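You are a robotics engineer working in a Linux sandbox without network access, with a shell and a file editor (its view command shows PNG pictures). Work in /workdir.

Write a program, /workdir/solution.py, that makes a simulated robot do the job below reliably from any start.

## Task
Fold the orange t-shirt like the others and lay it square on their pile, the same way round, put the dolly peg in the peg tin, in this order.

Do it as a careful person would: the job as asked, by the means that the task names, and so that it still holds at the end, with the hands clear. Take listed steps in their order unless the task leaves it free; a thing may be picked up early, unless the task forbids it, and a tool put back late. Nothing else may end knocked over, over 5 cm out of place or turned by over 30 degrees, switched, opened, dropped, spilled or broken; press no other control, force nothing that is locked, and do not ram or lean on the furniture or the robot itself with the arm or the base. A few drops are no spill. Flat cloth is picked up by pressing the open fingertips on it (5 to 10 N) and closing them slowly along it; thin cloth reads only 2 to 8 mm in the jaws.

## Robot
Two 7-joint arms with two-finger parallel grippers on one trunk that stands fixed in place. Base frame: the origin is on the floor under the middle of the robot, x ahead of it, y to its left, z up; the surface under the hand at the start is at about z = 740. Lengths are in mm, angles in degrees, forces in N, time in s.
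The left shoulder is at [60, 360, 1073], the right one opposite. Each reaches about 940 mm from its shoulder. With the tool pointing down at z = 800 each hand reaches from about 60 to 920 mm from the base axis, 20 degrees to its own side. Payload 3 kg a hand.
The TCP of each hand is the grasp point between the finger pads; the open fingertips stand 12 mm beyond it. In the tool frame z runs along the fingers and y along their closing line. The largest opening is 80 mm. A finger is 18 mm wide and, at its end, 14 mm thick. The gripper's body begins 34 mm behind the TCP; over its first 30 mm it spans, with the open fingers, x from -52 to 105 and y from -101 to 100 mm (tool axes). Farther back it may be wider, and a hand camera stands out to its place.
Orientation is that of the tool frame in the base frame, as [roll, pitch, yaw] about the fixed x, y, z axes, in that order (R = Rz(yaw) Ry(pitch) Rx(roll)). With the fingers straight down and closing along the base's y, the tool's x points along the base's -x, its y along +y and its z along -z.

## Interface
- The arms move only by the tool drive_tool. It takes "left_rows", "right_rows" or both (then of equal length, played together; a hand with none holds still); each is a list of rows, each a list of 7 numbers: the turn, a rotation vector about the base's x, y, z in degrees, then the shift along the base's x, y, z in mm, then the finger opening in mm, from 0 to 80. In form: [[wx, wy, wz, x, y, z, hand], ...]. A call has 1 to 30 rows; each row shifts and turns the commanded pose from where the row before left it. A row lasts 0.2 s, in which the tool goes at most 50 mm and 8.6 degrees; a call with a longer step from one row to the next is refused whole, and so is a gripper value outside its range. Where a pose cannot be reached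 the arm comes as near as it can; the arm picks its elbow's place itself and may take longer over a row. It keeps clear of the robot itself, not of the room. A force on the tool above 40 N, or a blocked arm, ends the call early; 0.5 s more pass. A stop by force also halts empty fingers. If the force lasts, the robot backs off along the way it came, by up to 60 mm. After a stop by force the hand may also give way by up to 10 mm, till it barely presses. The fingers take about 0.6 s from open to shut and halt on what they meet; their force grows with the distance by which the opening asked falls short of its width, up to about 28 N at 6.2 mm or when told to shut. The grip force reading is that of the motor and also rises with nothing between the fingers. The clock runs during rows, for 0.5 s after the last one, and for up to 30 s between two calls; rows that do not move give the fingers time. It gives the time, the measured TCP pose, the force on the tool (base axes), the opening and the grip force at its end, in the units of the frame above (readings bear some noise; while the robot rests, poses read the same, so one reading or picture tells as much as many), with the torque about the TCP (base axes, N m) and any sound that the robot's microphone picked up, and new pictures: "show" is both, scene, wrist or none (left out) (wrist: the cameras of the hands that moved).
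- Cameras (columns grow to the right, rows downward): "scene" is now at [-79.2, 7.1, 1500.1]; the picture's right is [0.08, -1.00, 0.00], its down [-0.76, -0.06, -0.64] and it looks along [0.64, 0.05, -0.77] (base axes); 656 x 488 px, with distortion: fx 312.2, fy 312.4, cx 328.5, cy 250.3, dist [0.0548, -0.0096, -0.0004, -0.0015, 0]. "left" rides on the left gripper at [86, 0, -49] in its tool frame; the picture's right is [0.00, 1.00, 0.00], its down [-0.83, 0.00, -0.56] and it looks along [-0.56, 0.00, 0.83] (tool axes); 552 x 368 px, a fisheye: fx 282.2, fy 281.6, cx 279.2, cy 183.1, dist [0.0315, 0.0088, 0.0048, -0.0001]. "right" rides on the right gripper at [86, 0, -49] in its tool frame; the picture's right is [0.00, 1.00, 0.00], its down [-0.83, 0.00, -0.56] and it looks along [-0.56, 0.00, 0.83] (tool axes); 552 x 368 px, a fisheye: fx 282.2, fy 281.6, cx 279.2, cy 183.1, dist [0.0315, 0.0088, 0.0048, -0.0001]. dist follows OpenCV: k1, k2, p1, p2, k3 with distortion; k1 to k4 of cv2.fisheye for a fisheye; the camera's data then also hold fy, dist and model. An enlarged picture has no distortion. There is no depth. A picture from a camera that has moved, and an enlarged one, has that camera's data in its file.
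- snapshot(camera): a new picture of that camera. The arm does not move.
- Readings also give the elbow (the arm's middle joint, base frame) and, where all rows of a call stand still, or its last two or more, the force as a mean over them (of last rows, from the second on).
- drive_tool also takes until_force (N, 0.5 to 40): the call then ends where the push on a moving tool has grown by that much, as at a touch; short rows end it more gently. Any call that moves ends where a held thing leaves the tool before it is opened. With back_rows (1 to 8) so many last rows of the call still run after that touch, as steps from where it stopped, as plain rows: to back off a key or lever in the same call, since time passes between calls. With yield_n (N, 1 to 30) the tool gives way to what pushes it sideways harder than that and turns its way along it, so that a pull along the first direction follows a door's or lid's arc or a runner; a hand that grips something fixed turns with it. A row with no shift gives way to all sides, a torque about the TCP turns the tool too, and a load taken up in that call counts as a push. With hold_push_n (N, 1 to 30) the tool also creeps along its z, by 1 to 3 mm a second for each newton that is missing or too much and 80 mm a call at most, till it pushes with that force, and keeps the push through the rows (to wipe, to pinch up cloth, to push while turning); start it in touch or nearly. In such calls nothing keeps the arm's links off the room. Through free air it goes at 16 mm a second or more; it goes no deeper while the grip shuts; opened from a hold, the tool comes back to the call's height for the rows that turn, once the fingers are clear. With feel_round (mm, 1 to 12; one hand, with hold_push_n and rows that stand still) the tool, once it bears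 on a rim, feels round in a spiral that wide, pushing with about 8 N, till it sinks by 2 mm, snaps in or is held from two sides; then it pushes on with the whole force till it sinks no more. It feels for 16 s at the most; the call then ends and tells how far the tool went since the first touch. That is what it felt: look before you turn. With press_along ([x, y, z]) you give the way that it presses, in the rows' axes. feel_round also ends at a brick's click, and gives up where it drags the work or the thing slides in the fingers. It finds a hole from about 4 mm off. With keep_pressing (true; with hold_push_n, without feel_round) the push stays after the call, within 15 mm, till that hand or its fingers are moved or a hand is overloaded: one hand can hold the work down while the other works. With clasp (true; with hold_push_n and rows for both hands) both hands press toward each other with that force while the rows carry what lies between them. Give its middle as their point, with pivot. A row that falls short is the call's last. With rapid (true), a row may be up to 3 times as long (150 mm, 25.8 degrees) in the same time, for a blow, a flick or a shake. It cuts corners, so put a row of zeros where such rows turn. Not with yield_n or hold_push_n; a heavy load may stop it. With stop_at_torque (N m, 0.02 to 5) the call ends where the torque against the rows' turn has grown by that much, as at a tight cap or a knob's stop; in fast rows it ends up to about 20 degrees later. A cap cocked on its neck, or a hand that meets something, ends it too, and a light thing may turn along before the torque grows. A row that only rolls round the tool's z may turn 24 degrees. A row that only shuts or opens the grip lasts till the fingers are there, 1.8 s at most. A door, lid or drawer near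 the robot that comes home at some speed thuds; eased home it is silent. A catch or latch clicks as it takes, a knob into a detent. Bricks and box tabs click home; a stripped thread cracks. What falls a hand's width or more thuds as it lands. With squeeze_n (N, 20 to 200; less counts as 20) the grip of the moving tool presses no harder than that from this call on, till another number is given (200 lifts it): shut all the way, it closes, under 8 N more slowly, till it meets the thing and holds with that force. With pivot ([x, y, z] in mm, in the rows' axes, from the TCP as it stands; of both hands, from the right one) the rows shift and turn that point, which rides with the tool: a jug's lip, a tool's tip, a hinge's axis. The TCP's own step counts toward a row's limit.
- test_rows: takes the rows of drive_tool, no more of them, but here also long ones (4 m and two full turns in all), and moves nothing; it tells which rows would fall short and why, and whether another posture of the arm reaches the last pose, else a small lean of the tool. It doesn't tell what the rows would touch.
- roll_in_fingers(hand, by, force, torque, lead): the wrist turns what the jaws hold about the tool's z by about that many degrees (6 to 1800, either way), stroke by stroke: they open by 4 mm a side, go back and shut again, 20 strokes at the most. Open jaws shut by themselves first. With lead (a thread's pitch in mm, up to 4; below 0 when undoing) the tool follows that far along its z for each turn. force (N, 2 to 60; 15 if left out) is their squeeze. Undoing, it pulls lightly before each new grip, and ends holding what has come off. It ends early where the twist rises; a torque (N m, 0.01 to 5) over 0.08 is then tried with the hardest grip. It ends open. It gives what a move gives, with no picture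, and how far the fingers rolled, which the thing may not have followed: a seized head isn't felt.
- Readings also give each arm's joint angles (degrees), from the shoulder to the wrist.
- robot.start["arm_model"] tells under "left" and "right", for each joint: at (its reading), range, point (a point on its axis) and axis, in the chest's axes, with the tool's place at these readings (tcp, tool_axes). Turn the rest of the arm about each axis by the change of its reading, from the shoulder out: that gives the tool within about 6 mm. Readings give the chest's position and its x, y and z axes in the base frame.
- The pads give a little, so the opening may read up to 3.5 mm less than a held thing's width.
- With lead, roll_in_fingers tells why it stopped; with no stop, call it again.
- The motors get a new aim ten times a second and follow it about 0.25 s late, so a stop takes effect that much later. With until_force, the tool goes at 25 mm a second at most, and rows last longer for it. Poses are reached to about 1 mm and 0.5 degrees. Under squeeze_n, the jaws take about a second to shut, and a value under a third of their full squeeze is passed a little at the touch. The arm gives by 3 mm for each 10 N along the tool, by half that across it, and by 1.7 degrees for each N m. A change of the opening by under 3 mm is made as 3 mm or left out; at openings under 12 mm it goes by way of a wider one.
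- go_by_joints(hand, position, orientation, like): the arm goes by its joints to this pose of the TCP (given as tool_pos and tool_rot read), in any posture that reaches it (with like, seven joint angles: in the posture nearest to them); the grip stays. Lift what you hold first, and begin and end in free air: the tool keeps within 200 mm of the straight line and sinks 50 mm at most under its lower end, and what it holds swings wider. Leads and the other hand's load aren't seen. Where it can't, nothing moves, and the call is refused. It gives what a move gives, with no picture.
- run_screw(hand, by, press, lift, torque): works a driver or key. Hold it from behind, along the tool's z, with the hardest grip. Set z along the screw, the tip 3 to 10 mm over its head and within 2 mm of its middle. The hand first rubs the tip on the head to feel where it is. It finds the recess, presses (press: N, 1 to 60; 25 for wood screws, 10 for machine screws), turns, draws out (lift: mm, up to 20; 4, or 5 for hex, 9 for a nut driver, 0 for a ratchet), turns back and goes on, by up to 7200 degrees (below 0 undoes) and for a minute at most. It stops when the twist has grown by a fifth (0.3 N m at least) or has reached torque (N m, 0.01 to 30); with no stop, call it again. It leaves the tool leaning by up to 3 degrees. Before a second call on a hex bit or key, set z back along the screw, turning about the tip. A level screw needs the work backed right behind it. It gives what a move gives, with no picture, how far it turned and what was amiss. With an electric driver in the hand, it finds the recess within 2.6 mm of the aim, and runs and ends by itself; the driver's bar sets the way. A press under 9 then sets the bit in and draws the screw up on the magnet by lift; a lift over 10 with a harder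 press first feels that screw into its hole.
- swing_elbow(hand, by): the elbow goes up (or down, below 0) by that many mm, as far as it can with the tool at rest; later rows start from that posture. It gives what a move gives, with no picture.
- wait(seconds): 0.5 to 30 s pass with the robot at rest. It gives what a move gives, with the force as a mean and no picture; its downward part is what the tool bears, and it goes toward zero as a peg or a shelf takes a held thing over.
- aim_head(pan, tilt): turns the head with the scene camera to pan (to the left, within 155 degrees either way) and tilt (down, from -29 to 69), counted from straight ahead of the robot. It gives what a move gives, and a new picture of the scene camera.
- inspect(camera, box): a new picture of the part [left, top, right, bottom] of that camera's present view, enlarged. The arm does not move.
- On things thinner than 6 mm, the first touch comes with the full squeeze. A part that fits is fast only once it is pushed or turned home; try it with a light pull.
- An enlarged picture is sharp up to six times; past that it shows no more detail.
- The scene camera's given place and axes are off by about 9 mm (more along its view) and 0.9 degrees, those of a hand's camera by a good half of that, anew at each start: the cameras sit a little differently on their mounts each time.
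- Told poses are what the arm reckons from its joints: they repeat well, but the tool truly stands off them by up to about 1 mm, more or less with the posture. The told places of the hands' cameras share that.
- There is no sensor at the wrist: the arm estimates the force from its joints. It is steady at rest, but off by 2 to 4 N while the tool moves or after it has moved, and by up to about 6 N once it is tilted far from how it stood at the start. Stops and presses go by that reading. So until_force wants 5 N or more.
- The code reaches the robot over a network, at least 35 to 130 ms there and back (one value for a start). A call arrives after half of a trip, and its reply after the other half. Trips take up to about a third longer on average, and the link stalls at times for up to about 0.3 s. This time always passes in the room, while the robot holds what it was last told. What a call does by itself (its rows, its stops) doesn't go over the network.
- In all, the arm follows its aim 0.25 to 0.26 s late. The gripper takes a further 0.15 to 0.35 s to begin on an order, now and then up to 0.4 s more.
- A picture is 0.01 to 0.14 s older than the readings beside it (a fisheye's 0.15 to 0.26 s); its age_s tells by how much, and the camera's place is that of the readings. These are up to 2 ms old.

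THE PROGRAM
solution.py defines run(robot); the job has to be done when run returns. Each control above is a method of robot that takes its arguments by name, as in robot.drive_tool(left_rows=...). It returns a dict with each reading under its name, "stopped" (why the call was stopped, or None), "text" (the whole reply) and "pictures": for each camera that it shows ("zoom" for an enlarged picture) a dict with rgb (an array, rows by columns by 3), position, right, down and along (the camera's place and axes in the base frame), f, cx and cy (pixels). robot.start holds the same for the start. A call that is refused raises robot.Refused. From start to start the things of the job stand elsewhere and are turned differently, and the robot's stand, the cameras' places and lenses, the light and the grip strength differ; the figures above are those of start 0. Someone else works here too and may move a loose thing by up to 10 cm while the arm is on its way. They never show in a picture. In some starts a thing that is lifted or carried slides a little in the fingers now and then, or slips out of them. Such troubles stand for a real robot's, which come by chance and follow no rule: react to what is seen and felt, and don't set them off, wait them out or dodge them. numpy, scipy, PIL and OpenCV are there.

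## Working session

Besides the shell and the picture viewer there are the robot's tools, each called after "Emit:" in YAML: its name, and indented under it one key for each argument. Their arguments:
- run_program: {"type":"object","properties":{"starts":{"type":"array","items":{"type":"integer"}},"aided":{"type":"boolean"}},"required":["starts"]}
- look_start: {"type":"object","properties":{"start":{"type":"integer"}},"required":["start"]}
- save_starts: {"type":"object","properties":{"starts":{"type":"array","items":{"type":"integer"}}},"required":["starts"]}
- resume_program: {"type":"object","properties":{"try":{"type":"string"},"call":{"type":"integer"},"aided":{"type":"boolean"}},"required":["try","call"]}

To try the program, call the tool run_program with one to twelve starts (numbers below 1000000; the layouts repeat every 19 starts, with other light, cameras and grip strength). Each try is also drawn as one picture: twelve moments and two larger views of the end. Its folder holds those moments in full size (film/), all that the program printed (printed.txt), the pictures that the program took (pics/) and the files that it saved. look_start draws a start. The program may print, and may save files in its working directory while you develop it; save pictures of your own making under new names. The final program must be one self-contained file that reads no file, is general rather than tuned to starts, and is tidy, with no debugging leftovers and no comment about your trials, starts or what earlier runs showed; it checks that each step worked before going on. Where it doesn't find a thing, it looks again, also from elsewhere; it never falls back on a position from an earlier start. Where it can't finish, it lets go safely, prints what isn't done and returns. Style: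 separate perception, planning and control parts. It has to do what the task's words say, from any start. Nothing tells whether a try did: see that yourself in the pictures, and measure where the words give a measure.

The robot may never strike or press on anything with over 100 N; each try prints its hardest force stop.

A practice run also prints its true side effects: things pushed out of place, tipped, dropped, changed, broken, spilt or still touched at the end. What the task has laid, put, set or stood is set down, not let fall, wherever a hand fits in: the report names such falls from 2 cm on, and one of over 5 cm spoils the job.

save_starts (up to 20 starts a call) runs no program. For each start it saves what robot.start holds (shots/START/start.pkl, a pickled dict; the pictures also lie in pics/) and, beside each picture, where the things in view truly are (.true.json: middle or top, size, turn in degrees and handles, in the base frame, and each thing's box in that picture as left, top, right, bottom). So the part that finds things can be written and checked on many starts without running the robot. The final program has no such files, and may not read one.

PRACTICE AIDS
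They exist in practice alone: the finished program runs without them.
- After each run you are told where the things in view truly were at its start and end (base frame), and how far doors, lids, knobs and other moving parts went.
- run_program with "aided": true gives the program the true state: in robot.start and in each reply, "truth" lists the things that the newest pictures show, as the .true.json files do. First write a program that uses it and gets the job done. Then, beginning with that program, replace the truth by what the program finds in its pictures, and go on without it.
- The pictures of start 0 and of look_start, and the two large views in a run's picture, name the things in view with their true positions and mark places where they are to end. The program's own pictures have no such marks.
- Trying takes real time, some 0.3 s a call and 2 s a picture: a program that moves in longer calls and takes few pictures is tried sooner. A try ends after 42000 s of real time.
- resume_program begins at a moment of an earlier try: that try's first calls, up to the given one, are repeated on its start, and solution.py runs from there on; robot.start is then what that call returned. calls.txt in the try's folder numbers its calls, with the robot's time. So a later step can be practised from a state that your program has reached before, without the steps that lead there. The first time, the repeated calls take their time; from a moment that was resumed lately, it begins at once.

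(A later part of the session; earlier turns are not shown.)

```bash
cd /workdir && cat src/b3_shirt.py src/c1_plan.py
```

```text
def mirrored(half):
    return np.vstack([half, np.array(half, float)[::-1] * (1, -1)])


# The cut of the t-shirt: x runs from the hem to the collar. TRUNK leaves out the sleeves' loose ends.
SHIRT_LENGTH, HEM, SHOULDER_END = 435.0, (0.0, 158.0), (402.0, 133.0)
SHIRT = mirrored([HEM, (265, 160), (255, 192), (337, 246), SHOULDER_END, (SHIRT_LENGTH, 56), (423, 25)])
TRUNK = mirrored([HEM, (265, 160), (270, 182), (368, 188), SHOULDER_END, (SHIRT_LENGTH, 56), (423, 25)])

Edge = namedtuple('Edge', 'point inward')


class Cloth:
    """The orange shirt as seen from above."""

    def __init__(self, sight):
        parts = blobs(sight.orange, sight.grid, 3000)
        if not parts:
            raise Setback('the orange shirt is not in sight')
        self.sight, self.grid = sight, sight.grid
        self.outline = self.grid.outline(parts[0])
        self.mask = self.grid.fill(self.outline)
        self.points = self.grid.points[self.mask]
        self.middle = self.points.mean(0)
        self.area = len(self.points) * self.grid.cell ** 2
        self.print_shows = bool(blobs(without_specks(self.mask & ~sight.orange & ~sight.bare, self.grid, 9),
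                                      self.grid, 400))

    def edge_at(self, point, radius=45.0):
        """The edge at a point of the outline, and the share of a disc there that is cloth."""
        near = self.points[length(self.points - point) < radius]
        return Edge(point, heading(near.mean(0) - point)), len(near) * (self.grid.cell / radius) ** 2 / np.pi

    def tips(self, away_from):
        """The corners that stick out, first those that are sharp and far from a point."""
        hull = cv2.convexHull(self.outline.astype(np.float32))[:, 0].astype(float)
        ranked = sorted(map(self.edge_at, hull), key=lambda tip: 300 * tip[1] - length(tip[0].point - away_from))
        tips = []
        for edge, _ in ranked:
            if all(length(edge.point - tip.point) > 40 for tip in tips):
                tips.append(edge)
        return tips

    def outermost(self, near, direction, radius):
        """The point of the outline near a place that lies farthest in a direction."""
        distance = length(self.outline - near)
        close = self.outline[distance <= max(radius, distance.min() + 10)]
        return close[np.argmax(close @ unit(direction))]


def cut(polygon, normal, offset):
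    """The part of a polygon where point @ normal <= offset."""
    over = polygon @ normal - offset
    part = []
    for a, b, over_a, over_b in zip(polygon, np.roll(polygon, -1, 0), over, np.roll(over, -1)):
        if over_a <= 0:
            part.append(a)
        if over_a * over_b < 0:
            part.append(a + (b - a) * over_a / (over_a - over_b))
    return np.reshape(part, (-1, 2))


class Lie(namedtuple('Lie', 'x y angle scale_x scale_y crease_angle crease_offset')):
    """How the shirt lies: spread out, with what is beyond one straight crease turned over."""

    NO_CREASE = 1000.0

    def beyond(self, points):
        return np.asarray(points) @ unit(self.crease_angle) - self.crease_offset

    def to_table(self, points):
        folded = points - 2 * np.maximum(self.beyond(points), 0)[..., None] * unit(self.crease_angle)
        return turned(folded * (self.scale_x, self.scale_y), self.angle) + (self.x, self.y)

    def layers(self, shape):
        normal = unit(self.crease_angle)
        return [self.to_table(cut(shape, sign * normal, sign * self.crease_offset)) for sign in (1, -1)]

    def misfit(self, mask, grid):
        """The share of the seen cloth that this lie fails to explain."""
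        trunk, whole = grid.fill(*self.layers(TRUNK)), grid.fill(*self.layers(SHIRT))
        wrong = (trunk & ~mask).sum() + (mask & ~whole).sum() + 0.3 * (whole & ~trunk & ~mask).sum()
        return wrong / mask.sum() + 3 * ((self.scale_x - 0.98) ** 2 + (self.scale_y - 0.98) ** 2)


class LieFinder:
    """Fits the shirt's cut to its outline: coarsely over all creases and turns, then finely."""

    STEP = 5

    def __init__(self):
        grid = Grid((-500, -600), (900, 600), 6.0)
        self.lies = [Lie(0, 0, 0, 0.98, 0.98, 0, Lie.NO_CREASE)]
        for angle in range(0, 180, 10):
            along = SHIRT @ unit(angle)
            self.lies += [Lie(0, 0, 0, 0.98, 0.98, angle, offset)
                          for offset in np.arange(along.min() + 50, along.max() - 40, 20)]
        self.middles, self.spectra, self.areas = map(np.array, zip(*(
            self._signature(grid.fill(*lie.layers(SHIRT)), grid) for lie in self.lies)))

    def _signature(self, mask, grid):
        middle = grid.points[mask].mean(0)
        radii = np.arange(5.0, 340.0, 10.0)
        rings = middle + radii[:, None, None] * unit(np.arange(0, 360, self.STEP)).T
        polar = grid.read(mask.astype(np.float32), rings) * np.sqrt(radii)[:, None]
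        return middle, np.fft.rfft(polar), (polar ** 2).sum()

    def fit(self, cloth, creased):
        """The best lie with or without a crease, and its misfit."""
        grid = Grid(cloth.middle - 360, cloth.middle + 360, 4.0)
        mask = grid.fill(cloth.outline[::4])
        middle, spectrum, _ = self._signature(mask, grid)
        wrong = self.areas[:, None] - 2 * np.fft.irfft((spectrum * self.spectra.conj()).sum(1))
        wrong[ndimage.minimum_filter1d(wrong, 9, axis=1, mode='wrap') < wrong] = np.inf
        wrong[slice(0, 1) if creased else slice(1, None)] = np.inf
        fits = []
        for index, turn in zip(*np.unravel_index(np.argsort(wrong, None)[:16 if creased else 3], wrong.shape)):
            x, y = middle - turned(self.middles[index], turn * self.STEP)
            rough = self.lies[index]._replace(x=x, y=y, angle=turn * self.STEP)
            fits.append(self._refine(rough, mask, grid, 7 if creased else 5))
        return min(fits, key=lambda fit: fit[1])

    @staticmethod
    def _refine(rough, mask, grid, free):
        pivot = np.array([SHIRT_LENGTH / 2, 0.0])

        def varied(change):
            lie = Lie(*(np.array(rough) + np.pad(change, (0, 7 - free)) * (12, 12, 4, 0.03, 0.03, 5, 12)))
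            lie = lie._replace(crease_offset=lie.crease_offset
                               + pivot @ (unit(lie.crease_angle) - unit(rough.crease_angle)))
            x, y = rough.to_table(pivot) - lie.to_table(pivot) + 2 * np.array(lie[:2]) - rough[:2]
            return lie._replace(x=x, y=y)

        best = optimize.minimize(lambda change: varied(change).misfit(mask, grid), np.zeros(free),
                                 method='Nelder-Mead', options={'initial_simplex': np.eye(free + 1, free, -1),
                                                                'xatol': 0.05, 'fatol': 1e-3, 'maxfev': 250})
        return varied(best.x), best.fun


def free_end(cloth, lie, corner):
    """The two hem corners or the two shoulders as edges, or None where they do not both lie free."""
    edges = []
    inward = np.sign(SHIRT_LENGTH / 2 - corner[0])
    for side in (1, -1):
        point = np.array(corner) * (1, side)
        inside = point + (25 * inward, -25 * side)
        cover = lie.layers(TRUNK)[int(lie.beyond(inside) <= 0)].astype(np.float32)
        place, within = lie.to_table(point), lie.to_table(inside)
        if len(cover) > 2 and cv2.pointPolygonTest(cover, within, True) > -15:
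            return None
        along = heading(lie.to_table(inside + (inward, 0)) - within)
        if corner == HEM:
            found = cloth.outermost(place, heading(place - within), 50)
            edges.append(Edge(found + 0.6 * (lie.to_table(inside - (0, 25 * side)) - within), along))
        else:
            found = cloth.outline[np.argmin(length(cloth.outline - place))]
            edges.append(Edge(found, along))
        if length(found - place) > 55:
            return None
    return edges


# ======================================================================================
# Planning
# ======================================================================================

SHOULDER = {hand: np.array([60.0, 360.0 * side, 1073.0]) for hand, side in SIDE.items()}
ARM_LENGTH, WRIST_BACK, WRIST_ASIDE = 703.0, 207.0, 88.0
YAW_RANGE = 145.0
THING_HEIGHT = 55.0
TRAVEL_Z = TABLE + 115.0
# The underside of the gripper's body and of its camera, in the tool frame.
UNDERSIDE = np.array([(x, y, -34.0) for x in (-34, 34) for y in range(-100, 101, 25)]
                     + [(x, y, -34.0) for x in (-52, 70, 105) for y in (-24, 24)])

Pinch = namedtuple('Pinch', 'pose slide width cost')


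def yaw_middle(hand, point):
    """The yaw at which the wrist's last joint stands in the middle of its range."""
    return heading(point[:2] - SHOULDER[hand][:2]) - 45.0 * SIDE[hand]


def in_reach(hand, pose):
    along = tool_axes(pose)[:, 2]
    flange = pose[:3] - WRIST_BACK * along - SHOULDER[hand]
    stretch = np.hypot(flange @ along, length(np.cross(flange, along)) - WRIST_ASIDE)
    return 230.0 < stretch < ARM_LENGTH and abs(pose[3] - yaw_middle(hand, pose)) <= YAW_RANGE


def eased(hand, pose):
    """The pose turned into the wrist's range and leaning toward the shoulder as far as its reach needs."""
    pose = pose.copy()
    middle = yaw_middle(hand, pose)
    pose[3] = np.clip(pose[3], middle - YAW_RANGE + 1, middle + YAW_RANGE - 1)
    home = SHOULDER[hand][:2] - pose[:2]
    while length(home) > 450 and length(pose[4:]) < 42 and not in_reach(hand, pose):
        pose[4:] += 2.0 * home / length(home)
    return pose


def is_clear(pose, width, table):
    """Whether the hand keeps off the table with its body, and off what stands there altogether."""
    fingers = [(x, side * (width / 2 + 14), 10.0) for x in (-9, 9) for side in (-1, 1)]
    points = pose[:3] + np.vstack([UNDERSIDE, fingers]) @ tool_axes(pose).T
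    low = points[points[:, 2] < TABLE + THING_HEIGHT, :2]
    return points[:len(UNDERSIDE), 2].min() > TABLE + 14 and bool(np.all(table.clearance(low) > 14))


def raised_clear(pose, width, table):
    while pose[2] < TRAVEL_Z and not is_clear(pose, width, table):
        pose = at_height(pose, pose[2] + 5)
    return pose


def camera_pose(point, height, yaw, lean=24.0):
    """The pose that holds the hand's camera over a point; at this lean it looks straight down past the fingers."""
    pose = make_pose(point, TABLE + height, yaw, lean * unit(yaw))
    pose[:3] -= tool_axes(pose) @ CAMERA
    return pose


def plan_look(hand, point, height, yaw_now):
    """A pose from which the hand's camera sees a point from above, or from as near there as it gets."""
    easy = SHOULDER[hand][:2] + (450.0, 0.0)
    for share in np.linspace(0, 1, 21):
        for yaw in sorted(range(-270, 271, 15), key=lambda yaw: abs(yaw - yaw_now)):
            pose = camera_pose(point + share * (easy - point), height, yaw)
            if in_reach(hand, pose):
                return pose
    raise Setback('there is no pose to look from')


def plan_pinch(hand, edge, depth, table, yaw_now, swivel=0, width=40.0):
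    """How to pinch an edge: one finger stays on the cloth while the other scoops the edge up to it."""
    spot = edge.point + (depth - 4) * unit(edge.inward)
    middle = yaw_middle(hand, spot)
    options = []
    for turn, flip, lean in itertools.product(range(-swivel, swivel + 1, 15), (-90, 90), range(-30, 31, 6)):
        closing = edge.inward + turn
        slide = (width / 2 - 4) * unit(closing)
        yaw = middle + wrap(closing + flip - middle)
        pose = make_pose(spot - slide, TABLE + 11, yaw, lean * unit(closing + 90) - 5 * unit(closing))
        cost = abs(turn) + 1.5 * abs(lean) + 0.05 * abs(yaw - yaw_now) + 0.1 * abs(yaw - middle)
        options.append(Pinch(pose, slide, width, cost))
    for pinch in sorted(options, key=lambda pinch: pinch.cost):
        ends = pinch.pose, pinch.pose + np.r_[pinch.slide, np.zeros(4)]
        if all(in_reach(hand, pose) and is_clear(pose, width, table) for pose in ends):
            return pinch
    return None


def plan_lane(table):
    """Where to spread the shirt: the frame's origin is at the collar and its x runs to the hem."""
    def along_lane(shape):
        points = np.concatenate([np.linspace(a, b, 5) for a, b in zip(shape, np.roll(shape, -1, 0))])
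        return points * (-1, 1) + (SHIRT_LENGTH, 0)

    def lack(have, want):
        return np.maximum(want - have, 0) ** 2

    origins = Grid((220, -650), (620, 450), 10.0).points.reshape(-1, 1, 2)
    best = []
    for angle in range(-30, 31, 3):
        trunk, whole = (origins + turned(along_lane(shape), angle) for shape in (TRUNK, SHIRT))
        cost = 20 * lack(table.inset(trunk).min(1), 30) + lack(table.clearance(trunk).min(1), 80)
        cost += lack(table.clearance(whole).min(1), 40) + 2.5 * angle ** 2
        for hand, side in SIDE.items():
            reach = length(origins[:, 0] + turned((SHIRT_LENGTH, 80 * side), angle) - SHOULDER[hand][:2])
            cost += 0.1 * lack(740, reach) + 2 * lack(830, reach)
        best.append((cost.min(), Frame(origins[np.argmin(cost), 0], float(angle))))
    return min(best, key=lambda option: option[0])[1]


def plan_drawing(first, last, count=6):
    """A way that lays hanging cloth down behind the hand: level at first, then ever steeper."""
    shares = np.linspace(0, 1, count + 1)
    return [at_height(first + share * (last - first), first[2] + share ** 1.25 * (last[2] - first[2]))
            for share in shares]
```

```bash
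cd /workdir && cat src/d1_arms.py src/e1_unfold.py dev/hook.py dev/t2.py dev/t3.py
```

```text
# ======================================================================================
# Control
# ======================================================================================

class Arms:
    """Moves the hands through poses and works their fingers."""

    def __init__(self, robot):
        self.robot, self.reading = robot, robot.start
        self.jaws = dict.fromkeys(HANDS, OPEN)

    def pose(self, hand):
        point = np.array(self.reading[hand + '_tool_pos'], float)
        axes = Rotation.from_euler('xyz', self.reading[hand + '_tool_rot'], degrees=True).as_matrix()
        up = -axes[:, 2]
        pose = make_pose(point, point[2], 0.0, unit(heading(up)) * heading((up[2], length(up[:2]))))
        middle = yaw_middle(hand, point)
        pose[3] = middle + wrap(-heading(tool_axes(pose).T @ axes[:, 0]) - middle)
        return pose

    def opening(self, hand):
        return self.reading[hand + '_opening']

    def holds(self, hand):
        return self.jaws[hand] == 0 and self.opening(hand) > 0.6

    def drive(self, steps, **options):
        """Play each hand's steps (turn, shift and opening); a stop that was not asked for is a setback."""
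        for first in range(0, len(next(iter(steps.values()))), 30):
            rows = {hand + '_rows': np.array(steps[hand][first:first + 30], float).tolist() for hand in steps}
            try:
                self.reading = self.robot.drive_tool(**rows, **options)
            except self.robot.Refused as refusal:
                raise Setback(f'a move was refused: {refusal}') from refusal
            if self.reading['stopped']:
                if 'until_force' in options:
                    return
                raise Setback(self.reading['stopped'])

    def follow(self, ways, step=45.0, rest=0, **options):
        """Move the hands together, each through its list of poses."""
        now = {hand: self.pose(hand) for hand in ways}
        steps = {hand: [] for hand in ways}
        for goals in zip(*ways.values()):
            changes = {hand: goal - now[hand] for hand, goal in zip(ways, goals)}
            count = 1 + int(max(max(length(d[:3]) / step, length(d[3:]) / 7.0) for d in changes.values()))
            for hand, _ in itertools.product(ways, range(count)):
                then = now[hand] + changes[hand] / count
                turn = Rotation.from_matrix(tool_axes(then) @ tool_axes(now[hand]).T).as_rotvec(degrees=True)
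                steps[hand].append([*turn, *(then - now[hand])[:3], self.jaws[hand]])
                now[hand] = then
        self.drive({hand: steps[hand] + [[0.0] * 6 + [self.jaws[hand]]] * rest for hand in ways}, **options)

    def carry(self, ways, **options):
        """Follow the ways with something in each hand, and see that it is still there."""
        self.follow({hand: [eased(hand, pose) for pose in way] for hand, way in ways.items()}, **options)
        if not all(map(self.holds, ways)):
            raise Setback('what was held has slipped out of the fingers')

    def parking(self, hand):
        return eased(hand, make_pose((290.0, 620.0 * SIDE[hand]), TABLE + 300, self.pose(hand)[3]))

    def travel(self, goals, **options):
        """Bring empty hands to poses, over all that stands on the table; an idle hand makes way."""
        ways = {}
        for hand in HANDS:
            now, goal = self.pose(hand), goals.get(hand)
            if goal is None:
                goal = self.parking(hand)
                if self.holds(hand) or length((goal - now)[:3]) < 20:
                    continue
            ways[hand] = [at_height(pose, max(pose[2], TRAVEL_Z)) for pose in (now, goal)]
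            ways[hand] += [at_height(goal, max(goal[2], min(goal[2] + 18, TRAVEL_Z))), goal]
        if ways:
            self.follow(ways, **options)
        if any(length((self.pose(hand) - goal)[:2]) > 5 for hand, goal in goals.items()):
            self.follow({hand: [goal] for hand, goal in goals.items()}, **options)

    def pinch(self, pinches, thickness=0.0):
        """Press the open fingers on the cloth and shut them along it."""
        self.jaws.update({hand: pinch.width for hand, pinch in pinches.items()})
        self.travel({hand: at_height(pinch.pose, TABLE + 17 + thickness) for hand, pinch in pinches.items()})
        self.jaws.update(dict.fromkeys(pinches, 0.0))
        self.drive({hand: [[0.0] * 6 + [pinch.width]] * 3
                    + [[0, 0, 0, *pinch.slide / 5, 0, pinch.width * left / 5] for left in (4, 3, 2, 1, 0)]
                    for hand, pinch in pinches.items()}, hold_push_n=7)

    def release(self, directions, width=28.0):
        """Open the fingers a little and draw them off the cloth, each hand in its direction."""
        self.jaws.update(dict.fromkeys(directions, width))
        self.drive({hand: [[0, 0, 0, *(on * unit(direction)), up, width]
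                           for on, up in ((0, 0), (12, 4), (12, 20), (0, 45))]
                    for hand, direction in directions.items()})


class Eyes:
    """Takes pictures with the hands' cameras."""

    # Camera places from which the two hands survey the table: x, y to the hand's side, height, yaw, lean.
    SURVEY = ((330, 280, 400, 40, 0), (430, 300, 480, 0, 24), (500, 500, 520, 90, 24),
              (640, 420, 420, 130, 12), (600, 290, 580, 175, 24))

    def __init__(self, arms):
        self.arms = arms
        self.mounts, self.table_tints = {}, {}

    def survey(self):
        """Look over the whole table from several places; this also tells how the cameras sit."""
        shots = {hand: [] for hand in HANDS}
        self.arms.jaws = dict.fromkeys(HANDS, OPEN)
        for x, y, height, yaw, lean in self.SURVEY:
            self.arms.travel({hand: camera_pose((x, y * side), height, -yaw * side, lean)
                              for hand, side in SIDE.items()}, rest=2, show='wrist')
            for hand in HANDS:
                shots[hand].append((self.arms.reading['pictures'][hand], self.arms.pose(hand)))
        sights = []
        for hand in HANDS:
            self.mounts[hand] = find_mount(shots[hand])
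            views = [View(picture, pose, self.mounts[hand]) for picture, pose in shots[hand]]
            if hand not in self.table_tints:
                self.table_tints[hand] = find_table_tint(views)
            sights += [Sight(view, self.table_tints[hand], TableMap.GRID, TABLE) for view in views]
        return TableMap(sights)

    def look(self, hand, point, radius, z, height=520.0):
        """An enlarged picture of the surroundings of a point, taken from above and laid on the level z."""
        self.arms.jaws[hand] = OPEN
        self.arms.travel({hand: plan_look(hand, point, height, self.arms.pose(hand)[3])})
        pose, mount = self.arms.pose(hand), self.mounts[hand]
        picture = self.arms.robot.inspect(camera=hand, box=self._box(hand, pose, point, radius))['pictures']['zoom']
        grid = Grid(point - 1.2 * radius, point + 1.2 * radius, 1.0)
        return Sight(View(picture, pose, mount), self.table_tints[hand], grid, z)

    def _box(self, hand, pose, point, radius):
        """The part of the camera's picture that shows a circle on the table."""
        start = self.arms.robot.start
        lens = start['pictures'][hand]
        then = Rotation.from_euler('xyz', start[hand + '_tool_rot'], degrees=True).as_matrix()
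        axes = tool_axes(pose) @ then.T @ np.column_stack([lens['right'], lens['down'], lens['along']])
        circle = np.column_stack([point + radius * unit(np.arange(0, 360, 15)).T, np.full(24, TABLE)])
        rays = (circle - pose[:3] - tool_axes(pose) @ CAMERA) @ axes
        across = length(rays[:, :2])[:, None]
        pixels = (lens['cx'], lens['cy']) + lens['f'] * rays[:, :2] / across * np.arctan2(across, rays[:, 2:])
        pixels = np.clip(pixels, 0, np.array(lens['rgb'].shape[1::-1]) - 1)
        return [int(value) for value in (*pixels.min(0), *pixels.max(0))]


class Spreading:
    """Takes the shirt out of its heap and lays it flat, face down, with the collar toward the robot."""

    HANG_Z, HOLD_Z = TABLE + 550.0, TABLE + 480.0

    def __init__(self, arms, eyes, table, finder):
        self.arms, self.eyes, self.table, self.finder = arms, eyes, table, finder
        self.lane = plan_lane(table)

    def look(self):
        sight = self.eyes.look('right', self.lane.to_table((SHIRT_LENGTH / 2, 0)), 320, TABLE + 5)
        self.table.update(sight)
        self.lane = plan_lane(self.table)
        return Cloth(sight)

    def run(self):
        self.fetch()
        self.take_far_ends(self.look(), self.lane.to_table((400, 40)))
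        self.spread()
        for _ in range(ROUNDS):
            cloth = self.look()
            flat, flat_misfit = self.finder.fit(cloth, creased=False)
            collar_near = abs(wrap(flat.angle - self.lane.angle)) > 90
            if flat_misfit < 0.05 and collar_near and not cloth.print_shows:
                return cloth, flat
            if flat_misfit < 0.10 and collar_near == cloth.print_shows:
                self.take_far_ends(cloth, self.lane.to_table((SHIRT_LENGTH / 2, -600)))
            elif not self.take_one_end(cloth, flat, flat_misfit):
                self.take_far_ends(cloth, self.lane.to_table((SHIRT_LENGTH / 2, 600)))
            self.spread()
        raise Setback('the shirt does not come to lie flat')

    def fetch(self):
        """Lift the heap by its top and draw it out along the lane."""
        heaps = blobs(self.table.agreed('orange'), TableMap.GRID, 3000)
        if not heaps:
            raise Setback('the orange shirt is not in sight')
        point = TableMap.GRID.points[heaps[0]].mean(0)
        hand = 'left' if point[1] > 0 else 'right'
        for z in (TABLE + 55, TABLE + 38, TABLE + 24):
            point = Cloth(self.eyes.look(hand, point, 200, TABLE + 50, height=400)).middle
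            pose = eased(hand, make_pose(point, z, 0.0))
            self.arms.jaws[hand] = 40.0
            self.arms.travel({hand: pose})
            self.arms.jaws[hand] = 0.0
            self.arms.follow({hand: [pose]}, rest=1)
            if self.arms.holds(hand):
                break
        yaw = self.lane.angle - 90 * SIDE[hand]
        first = make_pose(self.lane.to_table((-20, 40 * SIDE[hand])), TABLE + 440, yaw)
        last = make_pose(self.lane.to_table((380, 40 * SIDE[hand])), TABLE + 55, yaw)
        self.arms.carry({hand: [at_height(pose, TABLE + 440), first]}, rest=2)
        self.arms.carry({hand: plan_drawing(first, last)})
        self.arms.release({hand: self.lane.angle}, width=60.0)

    def take_tip(self, hand, cloth, away_from):
        for tip in cloth.tips(away_from)[:4]:
            for depth in (28, 40):
                pinch = plan_pinch(hand, tip, depth, self.table, self.arms.pose(hand)[3], swivel=90)
                if pinch:
                    self.arms.pinch({hand: pinch}, thickness=2)
                    if self.arms.holds(hand):
                        return
        raise Setback('no tip of the shirt could be pinched')

    def take_far_ends(self, cloth, away_from):
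        """Hang the shirt from a tip in the right hand, draw it out, and take its other end with the left."""
        self.take_tip('right', cloth, away_from)
        pose = self.arms.pose('right')
        first = make_pose(self.lane.to_table((250, 150)), self.HANG_Z, pose[3])
        last = make_pose(self.lane.to_table((150, -320)), TABLE + 200, pose[3])
        self.arms.carry({'right': [at_height(pose, TABLE + 200), first]}, rest=3)
        self.arms.carry({'right': plan_drawing(first, last)})
        cloth = Cloth(self.eyes.look('left', self.lane.to_table((220, 90)), 240, TABLE + 8, height=420))
        self.take_tip('left', cloth, last[:2])

    def take_one_end(self, cloth, flat, flat_misfit):
        """Pinch both hem corners or both shoulders, if the shirt lies so that they can be told."""
        lie, misfit = self.finder.fit(cloth, creased=True)
        if flat_misfit < misfit + 0.015:
            lie, misfit = flat, flat_misfit
        ends = [end for end in (free_end(cloth, lie, corner) for corner in (HEM, SHOULDER_END)) if end]
        ends.sort(key=lambda end: self.lane.from_table(end[0].point + end[1].point)[0])
        for end in ends if misfit < 0.2 else []:
            end.sort(key=lambda edge: -self.lane.from_table(edge.point)[1])
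            edges = dict(zip(HANDS, end))
            for depth in (26, 36, 46):
                pinches = {hand: plan_pinch(hand, edge, depth, self.table, -90 * SIDE[hand], swivel=60)
                           for hand, edge in edges.items() if not self.arms.holds(hand)}
                if not all(pinches.values()):
                    break
                self.arms.pinch(pinches)
                if all(map(self.arms.holds, HANDS)):
                    return True
        return False

    def spread(self):
        """Lift the shirt with both hands, pull it taut between them and lay it down along the lane."""
        poses = {hand: self.arms.pose(hand) for hand in HANDS}
        across = (poses['left'] - poses['right'])[:2]
        turn = wrap(self.lane.angle + 90 - heading(across))

        def abreast(along, aside, span, z):
            return {hand: make_pose(self.lane.to_table((along, aside + side * span / 2)), z, poses[hand][3] + turn)
                    for hand, side in SIDE.items()}

        span = max(length(across) - 15, 235.0)
        lifted, held = abreast(140, 0, span, TABLE + 270), abreast(40, 0, span, self.HOLD_Z)
        self.arms.carry({hand: [at_height(poses[hand], poses[hand][2] + 70), lifted[hand], held[hand]]
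                         for hand in HANDS})
        self.arms.carry({hand: [pose] for hand, pose in abreast(40, 0, 520, self.HOLD_Z).items()},
                        step=6, until_force=5)
        span = length((self.arms.pose('left') - self.arms.pose('right'))[:2]) - 15

        def end_cost(place):
            ends = np.array([pose[:2] for pose in abreast(*place, span, TABLE).values()])
            return 0.2 * (abs(place[1]) - place[0]) - min(self.table.clearance(ends).min(), 50)

        places = itertools.product(range(415, 354, -20), range(-40, 41, 10)) if span > 340 else [(415, 0)]
        along, aside = min(places, key=end_cost)
        first, last = abreast(-50, aside, span, TABLE + 450), abreast(along, aside, span, TABLE + 32)
        self.arms.carry({hand: plan_drawing(first[hand], raised_clear(eased(hand, last[hand]), 28, self.table))
                         for hand in HANDS})
        self.arms.release(dict.fromkeys(HANDS, self.lane.angle))


# ---- dev hooks
import pickle, time, traceback
LOG = open('log.txt', 'w'); T0 = time.time(); PICS = []
np.set_printoptions(precision=1, suppress=True, linewidth=200)
def log(*a):
    print(*a, file=LOG, flush=True)
def R(x):
    return np.round(np.asarray(x, float)).astype(int).tolist()
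_drive = Arms.drive
def drive(self, steps, **o):
    try:
        _drive(self, steps, **o)
    finally:
        r = self.reading
        who = [f.name for f in traceback.extract_stack()[-7:-1] if f.name not in ('follow', 'run', '<module>', 'wrapped')][-3:]
        log('t=%.0f/%.0f' % (r['t'], time.time() - T0), '.'.join(who), *['%s%s f%s w%.1f g%.0f' % (h[0], R(self.pose(h)), R(r[h + '_contact_force']), r[h + '_opening'], r[h + '_gripper_force']) for h in steps], (r['stopped'] or '')[:110])
Arms.drive = drive
_follow = Arms.follow
def follow(self, ways, **o):
    _follow(self, ways, **o)
    for h, w in ways.items():
        e = self.pose(h) - w[-1]
        if np.abs(e).max() > 5 and 'until_force' not in o: log('  SHORT', h, R(e), R(self.reading[h + '_joint angles']))
Arms.follow = follow
class Spy:
    def __init__(self, robot): self._r = robot; self.truth = None; self.n = 0
    def __getattr__(self, k):
        f = getattr(self._r, k)
        if k in ('start', 'Refused'): return f
        def wrapped(**kw):
            r = f(**kw); self.n += 1
            if k == 'inspect': self.truth = r.get('truth')
            return r
        return wrapped
def flush():
    if PICS:
        s, im = PICS[-1]
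        cv2.imwrite('o%02d.jpg' % len(PICS), im.transpose(1, 0, 2)[::-1, ::-1, ::-1])
def draw(points, colour, closed=True):
    s, im = PICS[-1]
    if len(points): cv2.polylines(im, [np.round(s.grid.cells(points)).astype(np.int32)], closed, colour, 2)
    flush()
_look = Eyes.look
def look(self, hand, point, radius, z, **k):
    s = _look(self, hand, point, radius, z, **k)
    PICS.append((s, s.rgb.copy())); flush()
    t = [t for t in self.arms.robot.truth or [] if 'orange' in t['name']]
    pickle.dump(dict(view=vars(s.view), tint=s.table_tint, point=point, radius=radius, z=z, truth=self.arms.robot.truth), open('o%02d.pkl' % len(PICS), 'wb'))
    log('LOOK', len(PICS), 'call', self.arms.robot.n, *([R(t[0]['own_corners']), R(t[0]['neck']), t[0]['lies_open'], t[0]['top_z']] if t else []))
    if t:
        for p, c in zip(t[0]['own_corners'] + [t[0]['neck']], ((0, 0, 255), (0, 255, 255), (255, 0, 255), (255, 255, 255), (0, 0, 0))):
            draw(np.array(p[:2]) + 5 * unit(np.arange(0, 360, 45)).T, c)
    return s
Eyes.look = look
_fit = LieFinder.fit
def fit(self, cloth, creased):
    lie, m = _fit(self, cloth, creased)
    log('  FIT', creased, np.array(lie), '%.2f %.2f misfit %.3f' % (lie.scale_x, lie.scale_y, m), 'area', cloth.area, 'print', cloth.print_shows)
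    if creased or m < .15:
        for l in lie.layers(SHIRT): draw(l, (255, 255, 0) if creased else (255, 255, 255))
    return lie, m
LieFinder.fit = fit
_pinch = Arms.pinch
def pinch(self, pinches, **k):
    for p in pinches.values():
        d = p.slide / length(p.slide) * p.width / 2
        draw([p.pose[:2] - d, p.pose[:2] + d], (0, 255, 0))
    _pinch(self, pinches, **k)
Arms.pinch = pinch
_survey = Eyes.survey
def survey(self):
    t = _survey(self)
    log('MOUNTS', {h: np.round(m, 3).tolist() for h, m in self.mounts.items()}, {h: np.round(m.astype(float), 3).tolist() for h, m in self.table_tints.items()})
    pickle.dump([(vars(s.view), s.table_tint) for s in t.sights], open('survey.pkl', 'wb'))
    return t
Eyes.survey = survey
_lane = plan_lane
def plan_lane(table):
    l = _lane(table); log('  LANE', R(l.origin), l.angle)
    im = np.dstack([table.top * 120, table.things * 255, table.GRID.fill(l.to_table(SHIRT * (-1, 1) + (435, 0))) * 255]).astype(np.uint8)
    cv2.imwrite('map.png', im.transpose(1, 0, 2)[::-1, ::-1])
    return l
ROUNDS = 3
def run(robot):
    arms = Arms(Spy(robot)); eyes = Eyes(arms)
    try:
        table = eyes.survey()
        S = Spreading(arms, eyes, table, LieFinder())
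        S.run()
        print('flat')
    except Setback as e:
        print('setback', e); log(traceback.format_exc())
        S.look()
def run(robot):
    A = Arms(Spy(robot))
    b = [t for t in robot.start['truth'] if 'basket' in t['name']][0]['centre']
    out = []
    for name, still, n, slide, lean, z in (('base', 3, 5, 16, 5, 758), ('noslide', 3, 5, 0, 5, 758), ('nolean', 3, 5, 16, 0, 758), ('slow', 3, 10, 16, 5, 758), ('still', 7, 5, 16, 5, 758), ('neither', 3, 5, 0, 0, 758)):
        res = []
        for x, y, yaw in ((375, -353, 75), (447, -316, 97), (400, -200, 92), (400, -250, -90)):
            c = 0 if yaw < 0 else yaw - 90
            A.jaws['right'] = 40.
            A.travel({'right': make_pose((x, y), z, yaw, -lean * unit(c))})
            try:
                A.drive({'right': [[0.] * 6 + [40]] * still + [[0, 0, 0, *(slide * unit(c) / n), 0, 40 * (n - 1 - i) / n] for i in range(n)]}, hold_push_n=7)
                res.append('ok%.0f' % A.reading['right_contact_force'][2])
            except Setback as e:
                res.append('STOP'); log(A.reading['text'])
        print(name, *res)
```

```bash
cd /workdir && head -c 7000 runs/021_start4/log.txt; echo
```

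```text
t=5/2 _run_code.travel l[289, 620, 1041, 0, 0, 0] f[0, 0, 1] w80.2 g0 r[374, -353, 758, 75, -5, 1] f[0, 1, 0] w39.9 g0 
t=7/3 _run_module_as_main._run_code r[378, -354, 754, 75, -4, 1] f[-1, 0, 0] w24.3 g0 stopped in row 6 (right hand): the force on the tool passed its limit at 58 N (the readings are from after the
t: 6.6
left_tool_pos: [289.5, 619.6, 1040.6]
left_tool_rot: [180.0, 0.0, -180.0]
left_contact_force: [-0.5, -0.6, 0.4]
left_ft_torque: [-0.05, -0.26, -0.17]
left_opening: 80.2
left_gripper_force: 0.1
left_joint angles: [-1.1, -47.7, -44.4, 154.4, -34.1, 67.8, -20.2]
left_elbow: [-134.8, 414.0, 1329.0]
right_tool_pos: [378.5, -353.7, 754.5]
right_tool_rot: [-175.5, 0.0, -105.2]
right_contact_force: [-0.6, 0.3, -0.4]
right_ft_torque: [0.02, -0.15, 0.08]
right_opening: 24.3
right_gripper_force: 0.1
right_joint angles: [13.5, 19.6, -17.2, 167.1, -24.7, -11.4, -52.9]
right_elbow: [240.9, -342.0, 1343.9]
right joints allow a turn about the tool's z of: [270.0, -210.0]
chest position: [0.3, -0.1, 1072.9]
chest axes: [[1.0, 0.0, -0.0001], [0.0, 1.0, 0.0], [0.0001, 0.0, 1.0]]
head pan, tilt: [-16.3, 51.3]
stops so far: 1, the hardest at 58 N
stopped in row 6 (right hand): the force on the tool passed its limit at 58 N (the readings are from after the stop); the commanded pose is now the measured one
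t=9/5 _run_code.travel r[447, -316, 758, 97, -5, -1] f[-1, 1, 0] w40.3 g0 
t=11/6 _run_module_as_main._run_code r[450, -316, 754, 97, -5, 0] f[-1, 2, -1] w16.3 g0 stopped in row 6 (right hand): the force on the tool passed its limit at 40 N (the readings are from after the
t: 11.1
left_tool_pos: [289.4, 619.7, 1040.7]
left_tool_rot: [180.0, 0.0, -180.0]
left_contact_force: [0.1, -0.2, 0.2]
left_ft_torque: [-0.05, -0.04, -0.19]
left_opening: 80.2
left_gripper_force: 0.1
left_joint angles: [-1.1, -47.7, -44.4, 154.3, -34.0, 67.8, -20.2]
left_elbow: [-134.8, 414.0, 1329.0]
right_tool_pos: [450.4, -316.1, 754.3]
right_tool_rot: [-175.4, -0.1, -83.0]
right_contact_force: [-0.7, 1.8, -0.6]
right_ft_torque: [-0.11, -0.17, -0.01]
right_opening: 16.3
right_gripper_force: 0.0
right_joint angles: [7.5, 22.0, 0.5, 156.3, 6.7, -3.0, -95.9]
right_elbow: [252.9, -334.0, 1334.9]
right joints allow a turn about the tool's z of: [270.0, -170.0]
chest position: [0.1, -0.1, 1072.9]
chest axes: [[1.0, 0.0, 0.0], [0.0, 1.0, 0.0], [0.0, 0.0, 1.0]]
head pan, tilt: [-16.3, 51.4]
stops so far: 2, the hardest at 58 N
stopped in row 6 (right hand): the force on the tool passed its limit at 40 N (the readings are from after the stop); the commanded pose is now the measured one
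t=14/7 _run_code.travel r[400, -200, 758, 92, -5, 0] f[-1, 2, -1] w40.7 g0 
t=16/8 _run_module_as_main._run_code r[407, -200, 754, 92, -4, 0] f[-1, 0, 5] w16.7 g1 stopped in row 7 (right hand): the force on the tool passed its limit at 45 N (the readings are from after the
t: 15.5
left_tool_pos: [289.4, 619.7, 1040.8]
left_tool_rot: [180.0, 0.0, -180.0]
left_contact_force: [0.3, 0.3, -0.5]
left_ft_torque: [0.0, 0.03, -0.12]
left_opening: 80.2
left_gripper_force: 0.1
left_joint angles: [-1.1, -47.7, -44.4, 154.3, -34.0, 67.8, -20.2]
left_elbow: [-134.8, 414.0, 1329.0]
right_tool_pos: [406.7, -199.9, 754.2]
right_tool_rot: [-175.5, 0.0, -87.7]
right_contact_force: [-1.0, 0.3, 4.9]
right_ft_torque: [-0.13, 0.2, -0.14]
right_opening: 16.7
right_gripper_force: 0.8
right_joint angles: [26.8, 21.6, -7.2, 156.6, -28.0, -2.7, -44.1]
right_elbow: [237.0, -282.1, 1337.0]
right joints allow a turn about the tool's z of: [240.0, -200.0]
chest position: [0.2, -0.1, 1072.9]
chest axes: [[1.0, 0.0, -0.0001], [0.0, 1.0, 0.0], [0.0001, 0.0, 1.0]]
head pan, tilt: [-16.3, 51.4]
stops so far: 3, the hardest at 58 N
stopped in row 7 (right hand): the force on the tool passed its limit at 45 N (the readings are from after the stop); the commanded pose is now the measured one
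t=24/12 _run_code.travel r[401, -251, 758, -90, -5, 0] f[2, 1, 0] w39.5 g0 
t=26/13 _run_module_as_main._run_code r[405, -251, 754, -90, -5, 0] f[0, 1, 0] w16.0 g0 stopped in row 6 (right hand): the force on the tool passed its limit at 52 N (the readings are from after the
t: 25.6
left_tool_pos: [289.5, 619.7, 1040.7]
left_tool_rot: [180.0, 0.0, -180.0]
left_contact_force: [0.2, 0.0, -0.5]
left_ft_torque: [0.03, -0.03, -0.11]
left_opening: 80.2
left_gripper_force: 0.2
left_joint angles: [-1.1, -47.7, -44.4, 154.3, -34.0, 67.7, -20.2]
left_elbow: [-134.8, 414.0, 1329.0]
right_tool_pos: [404.6, -250.9, 754.4]
right_tool_rot: [175.4, 0.1, 90.1]
right_contact_force: [-0.5, 1.2, -0.5]
right_ft_torque: [-0.1, -0.04, 0.05]
right_opening: 16.0
right_gripper_force: 0.0
right_joint angles: [23.1, 20.5, -4.6, 161.4, -0.5, -6.1, 109.3]
right_elbow: [235.0, -291.9, 1340.1]
right joints allow a turn about the tool's z of: [70.0, -360.0]
chest position: [0.1, -0.0, 1072.9]
chest axes: [[1.0, 0.0, 0.0], [0.0, 1.0, -0.0001], [0.0, 0.0001, 1.0]]
head pan, tilt: [-16.3, 51.3]
stops so far: 4, the hardest at 58 N
stopped in row 6 (right hand): the force on the tool passed its limit at 52 N (the readings are from after the stop); the commanded pose is now the measured one
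t=34/17 _run_code.travel r[376, -354, 758, 75, -5, 1] f[-2, 1, 1] w39.5 g0 
t=35/18 _run_module_as_main._run_code r[376, -354, 755, 75, -5, 1] f[1, 1, 0] w31.5 g0 stopped in row 5 (right hand): the force on the tool passed its limit at 51 N (the readings are from after the
t: 35.4
left_tool_pos: [289.4, 619.7, 1040.8]
left_tool_rot: [180.0, 0.0, -180.0]
left_contact_force: [0.3, -0.2, -0.2]
left_mean force: [0.15, 0.01, -0.36]
left_ft_torque: [0.08, -0.09, -0.12]
left_opening: 80.2
left_gripper_force: 0.1
left_joint angles: [-1.2, -47.6, -44.4, 154.3, -34.0, 67.7, -20.3]
left_elbow: [-134.8, 414.0, 1329.0]
right_tool_pos: [376.1, -354.2, 754.8]
right_tool_rot: [-175.3, -0.1, -104.9]
right_contact_force: [0.7, 0.8, 0.0]
right_mean force: [-1.67, 1.54, 4.07]
right_ft_torque: [-0.03, -0.04, -0.01]
right_opening: 31.5
right_gripper_force: 0.1
right_joint angles: [-2.2, 19.4, 11.0, 167.3, 27.5, -12.0, -94.2]
right_elbow: [241.9, -350.9, 1344.1]
right joints allow a turn about the tool's z of: [270.0, -210.0]
chest position: [0.1, -0.1, 1072.9]
chest axes: [[1.0, 0.0, 0.0], [0.0, 1.0, 0.0], [0.0, 0.0, 1.0]]
head pan, tilt: [-16.3, 51.3]
stops so far: 5, the hardest at 58 N
stopped in row 5 (right hand): the force on the tool passed its limit at 51 N (the readings are from after the stop); the commanded pose is now the measured one
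t=39/20 _run_code.travel r[447, -315, 758, 97, -5, -1] f[-2, 2, 1] w39.9 g0 
t=41/21 _run_module_as_main._run_code r[447, -315, 754, 97, -5, -1] f[-1, 1, 1] w0.0 g30 
t=44/22 _run_code.travel r[399, -200, 758, 92, -5, 0] f[-1, 1, -1] w39.9 g0 
t=46/23 _run_module_as_main._run_code r[400, -200, 755, 92, -5, 0] f[-2, 1, -1] w31.9 g0 stopped in row 5 (right hand): the force on the tool passed its limit at 40 N (the readings are from after the
t: 45.7
left_tool_pos: [289.3, 619.7, 1040.9]
left_tool_rot: [180.0, 0.
```

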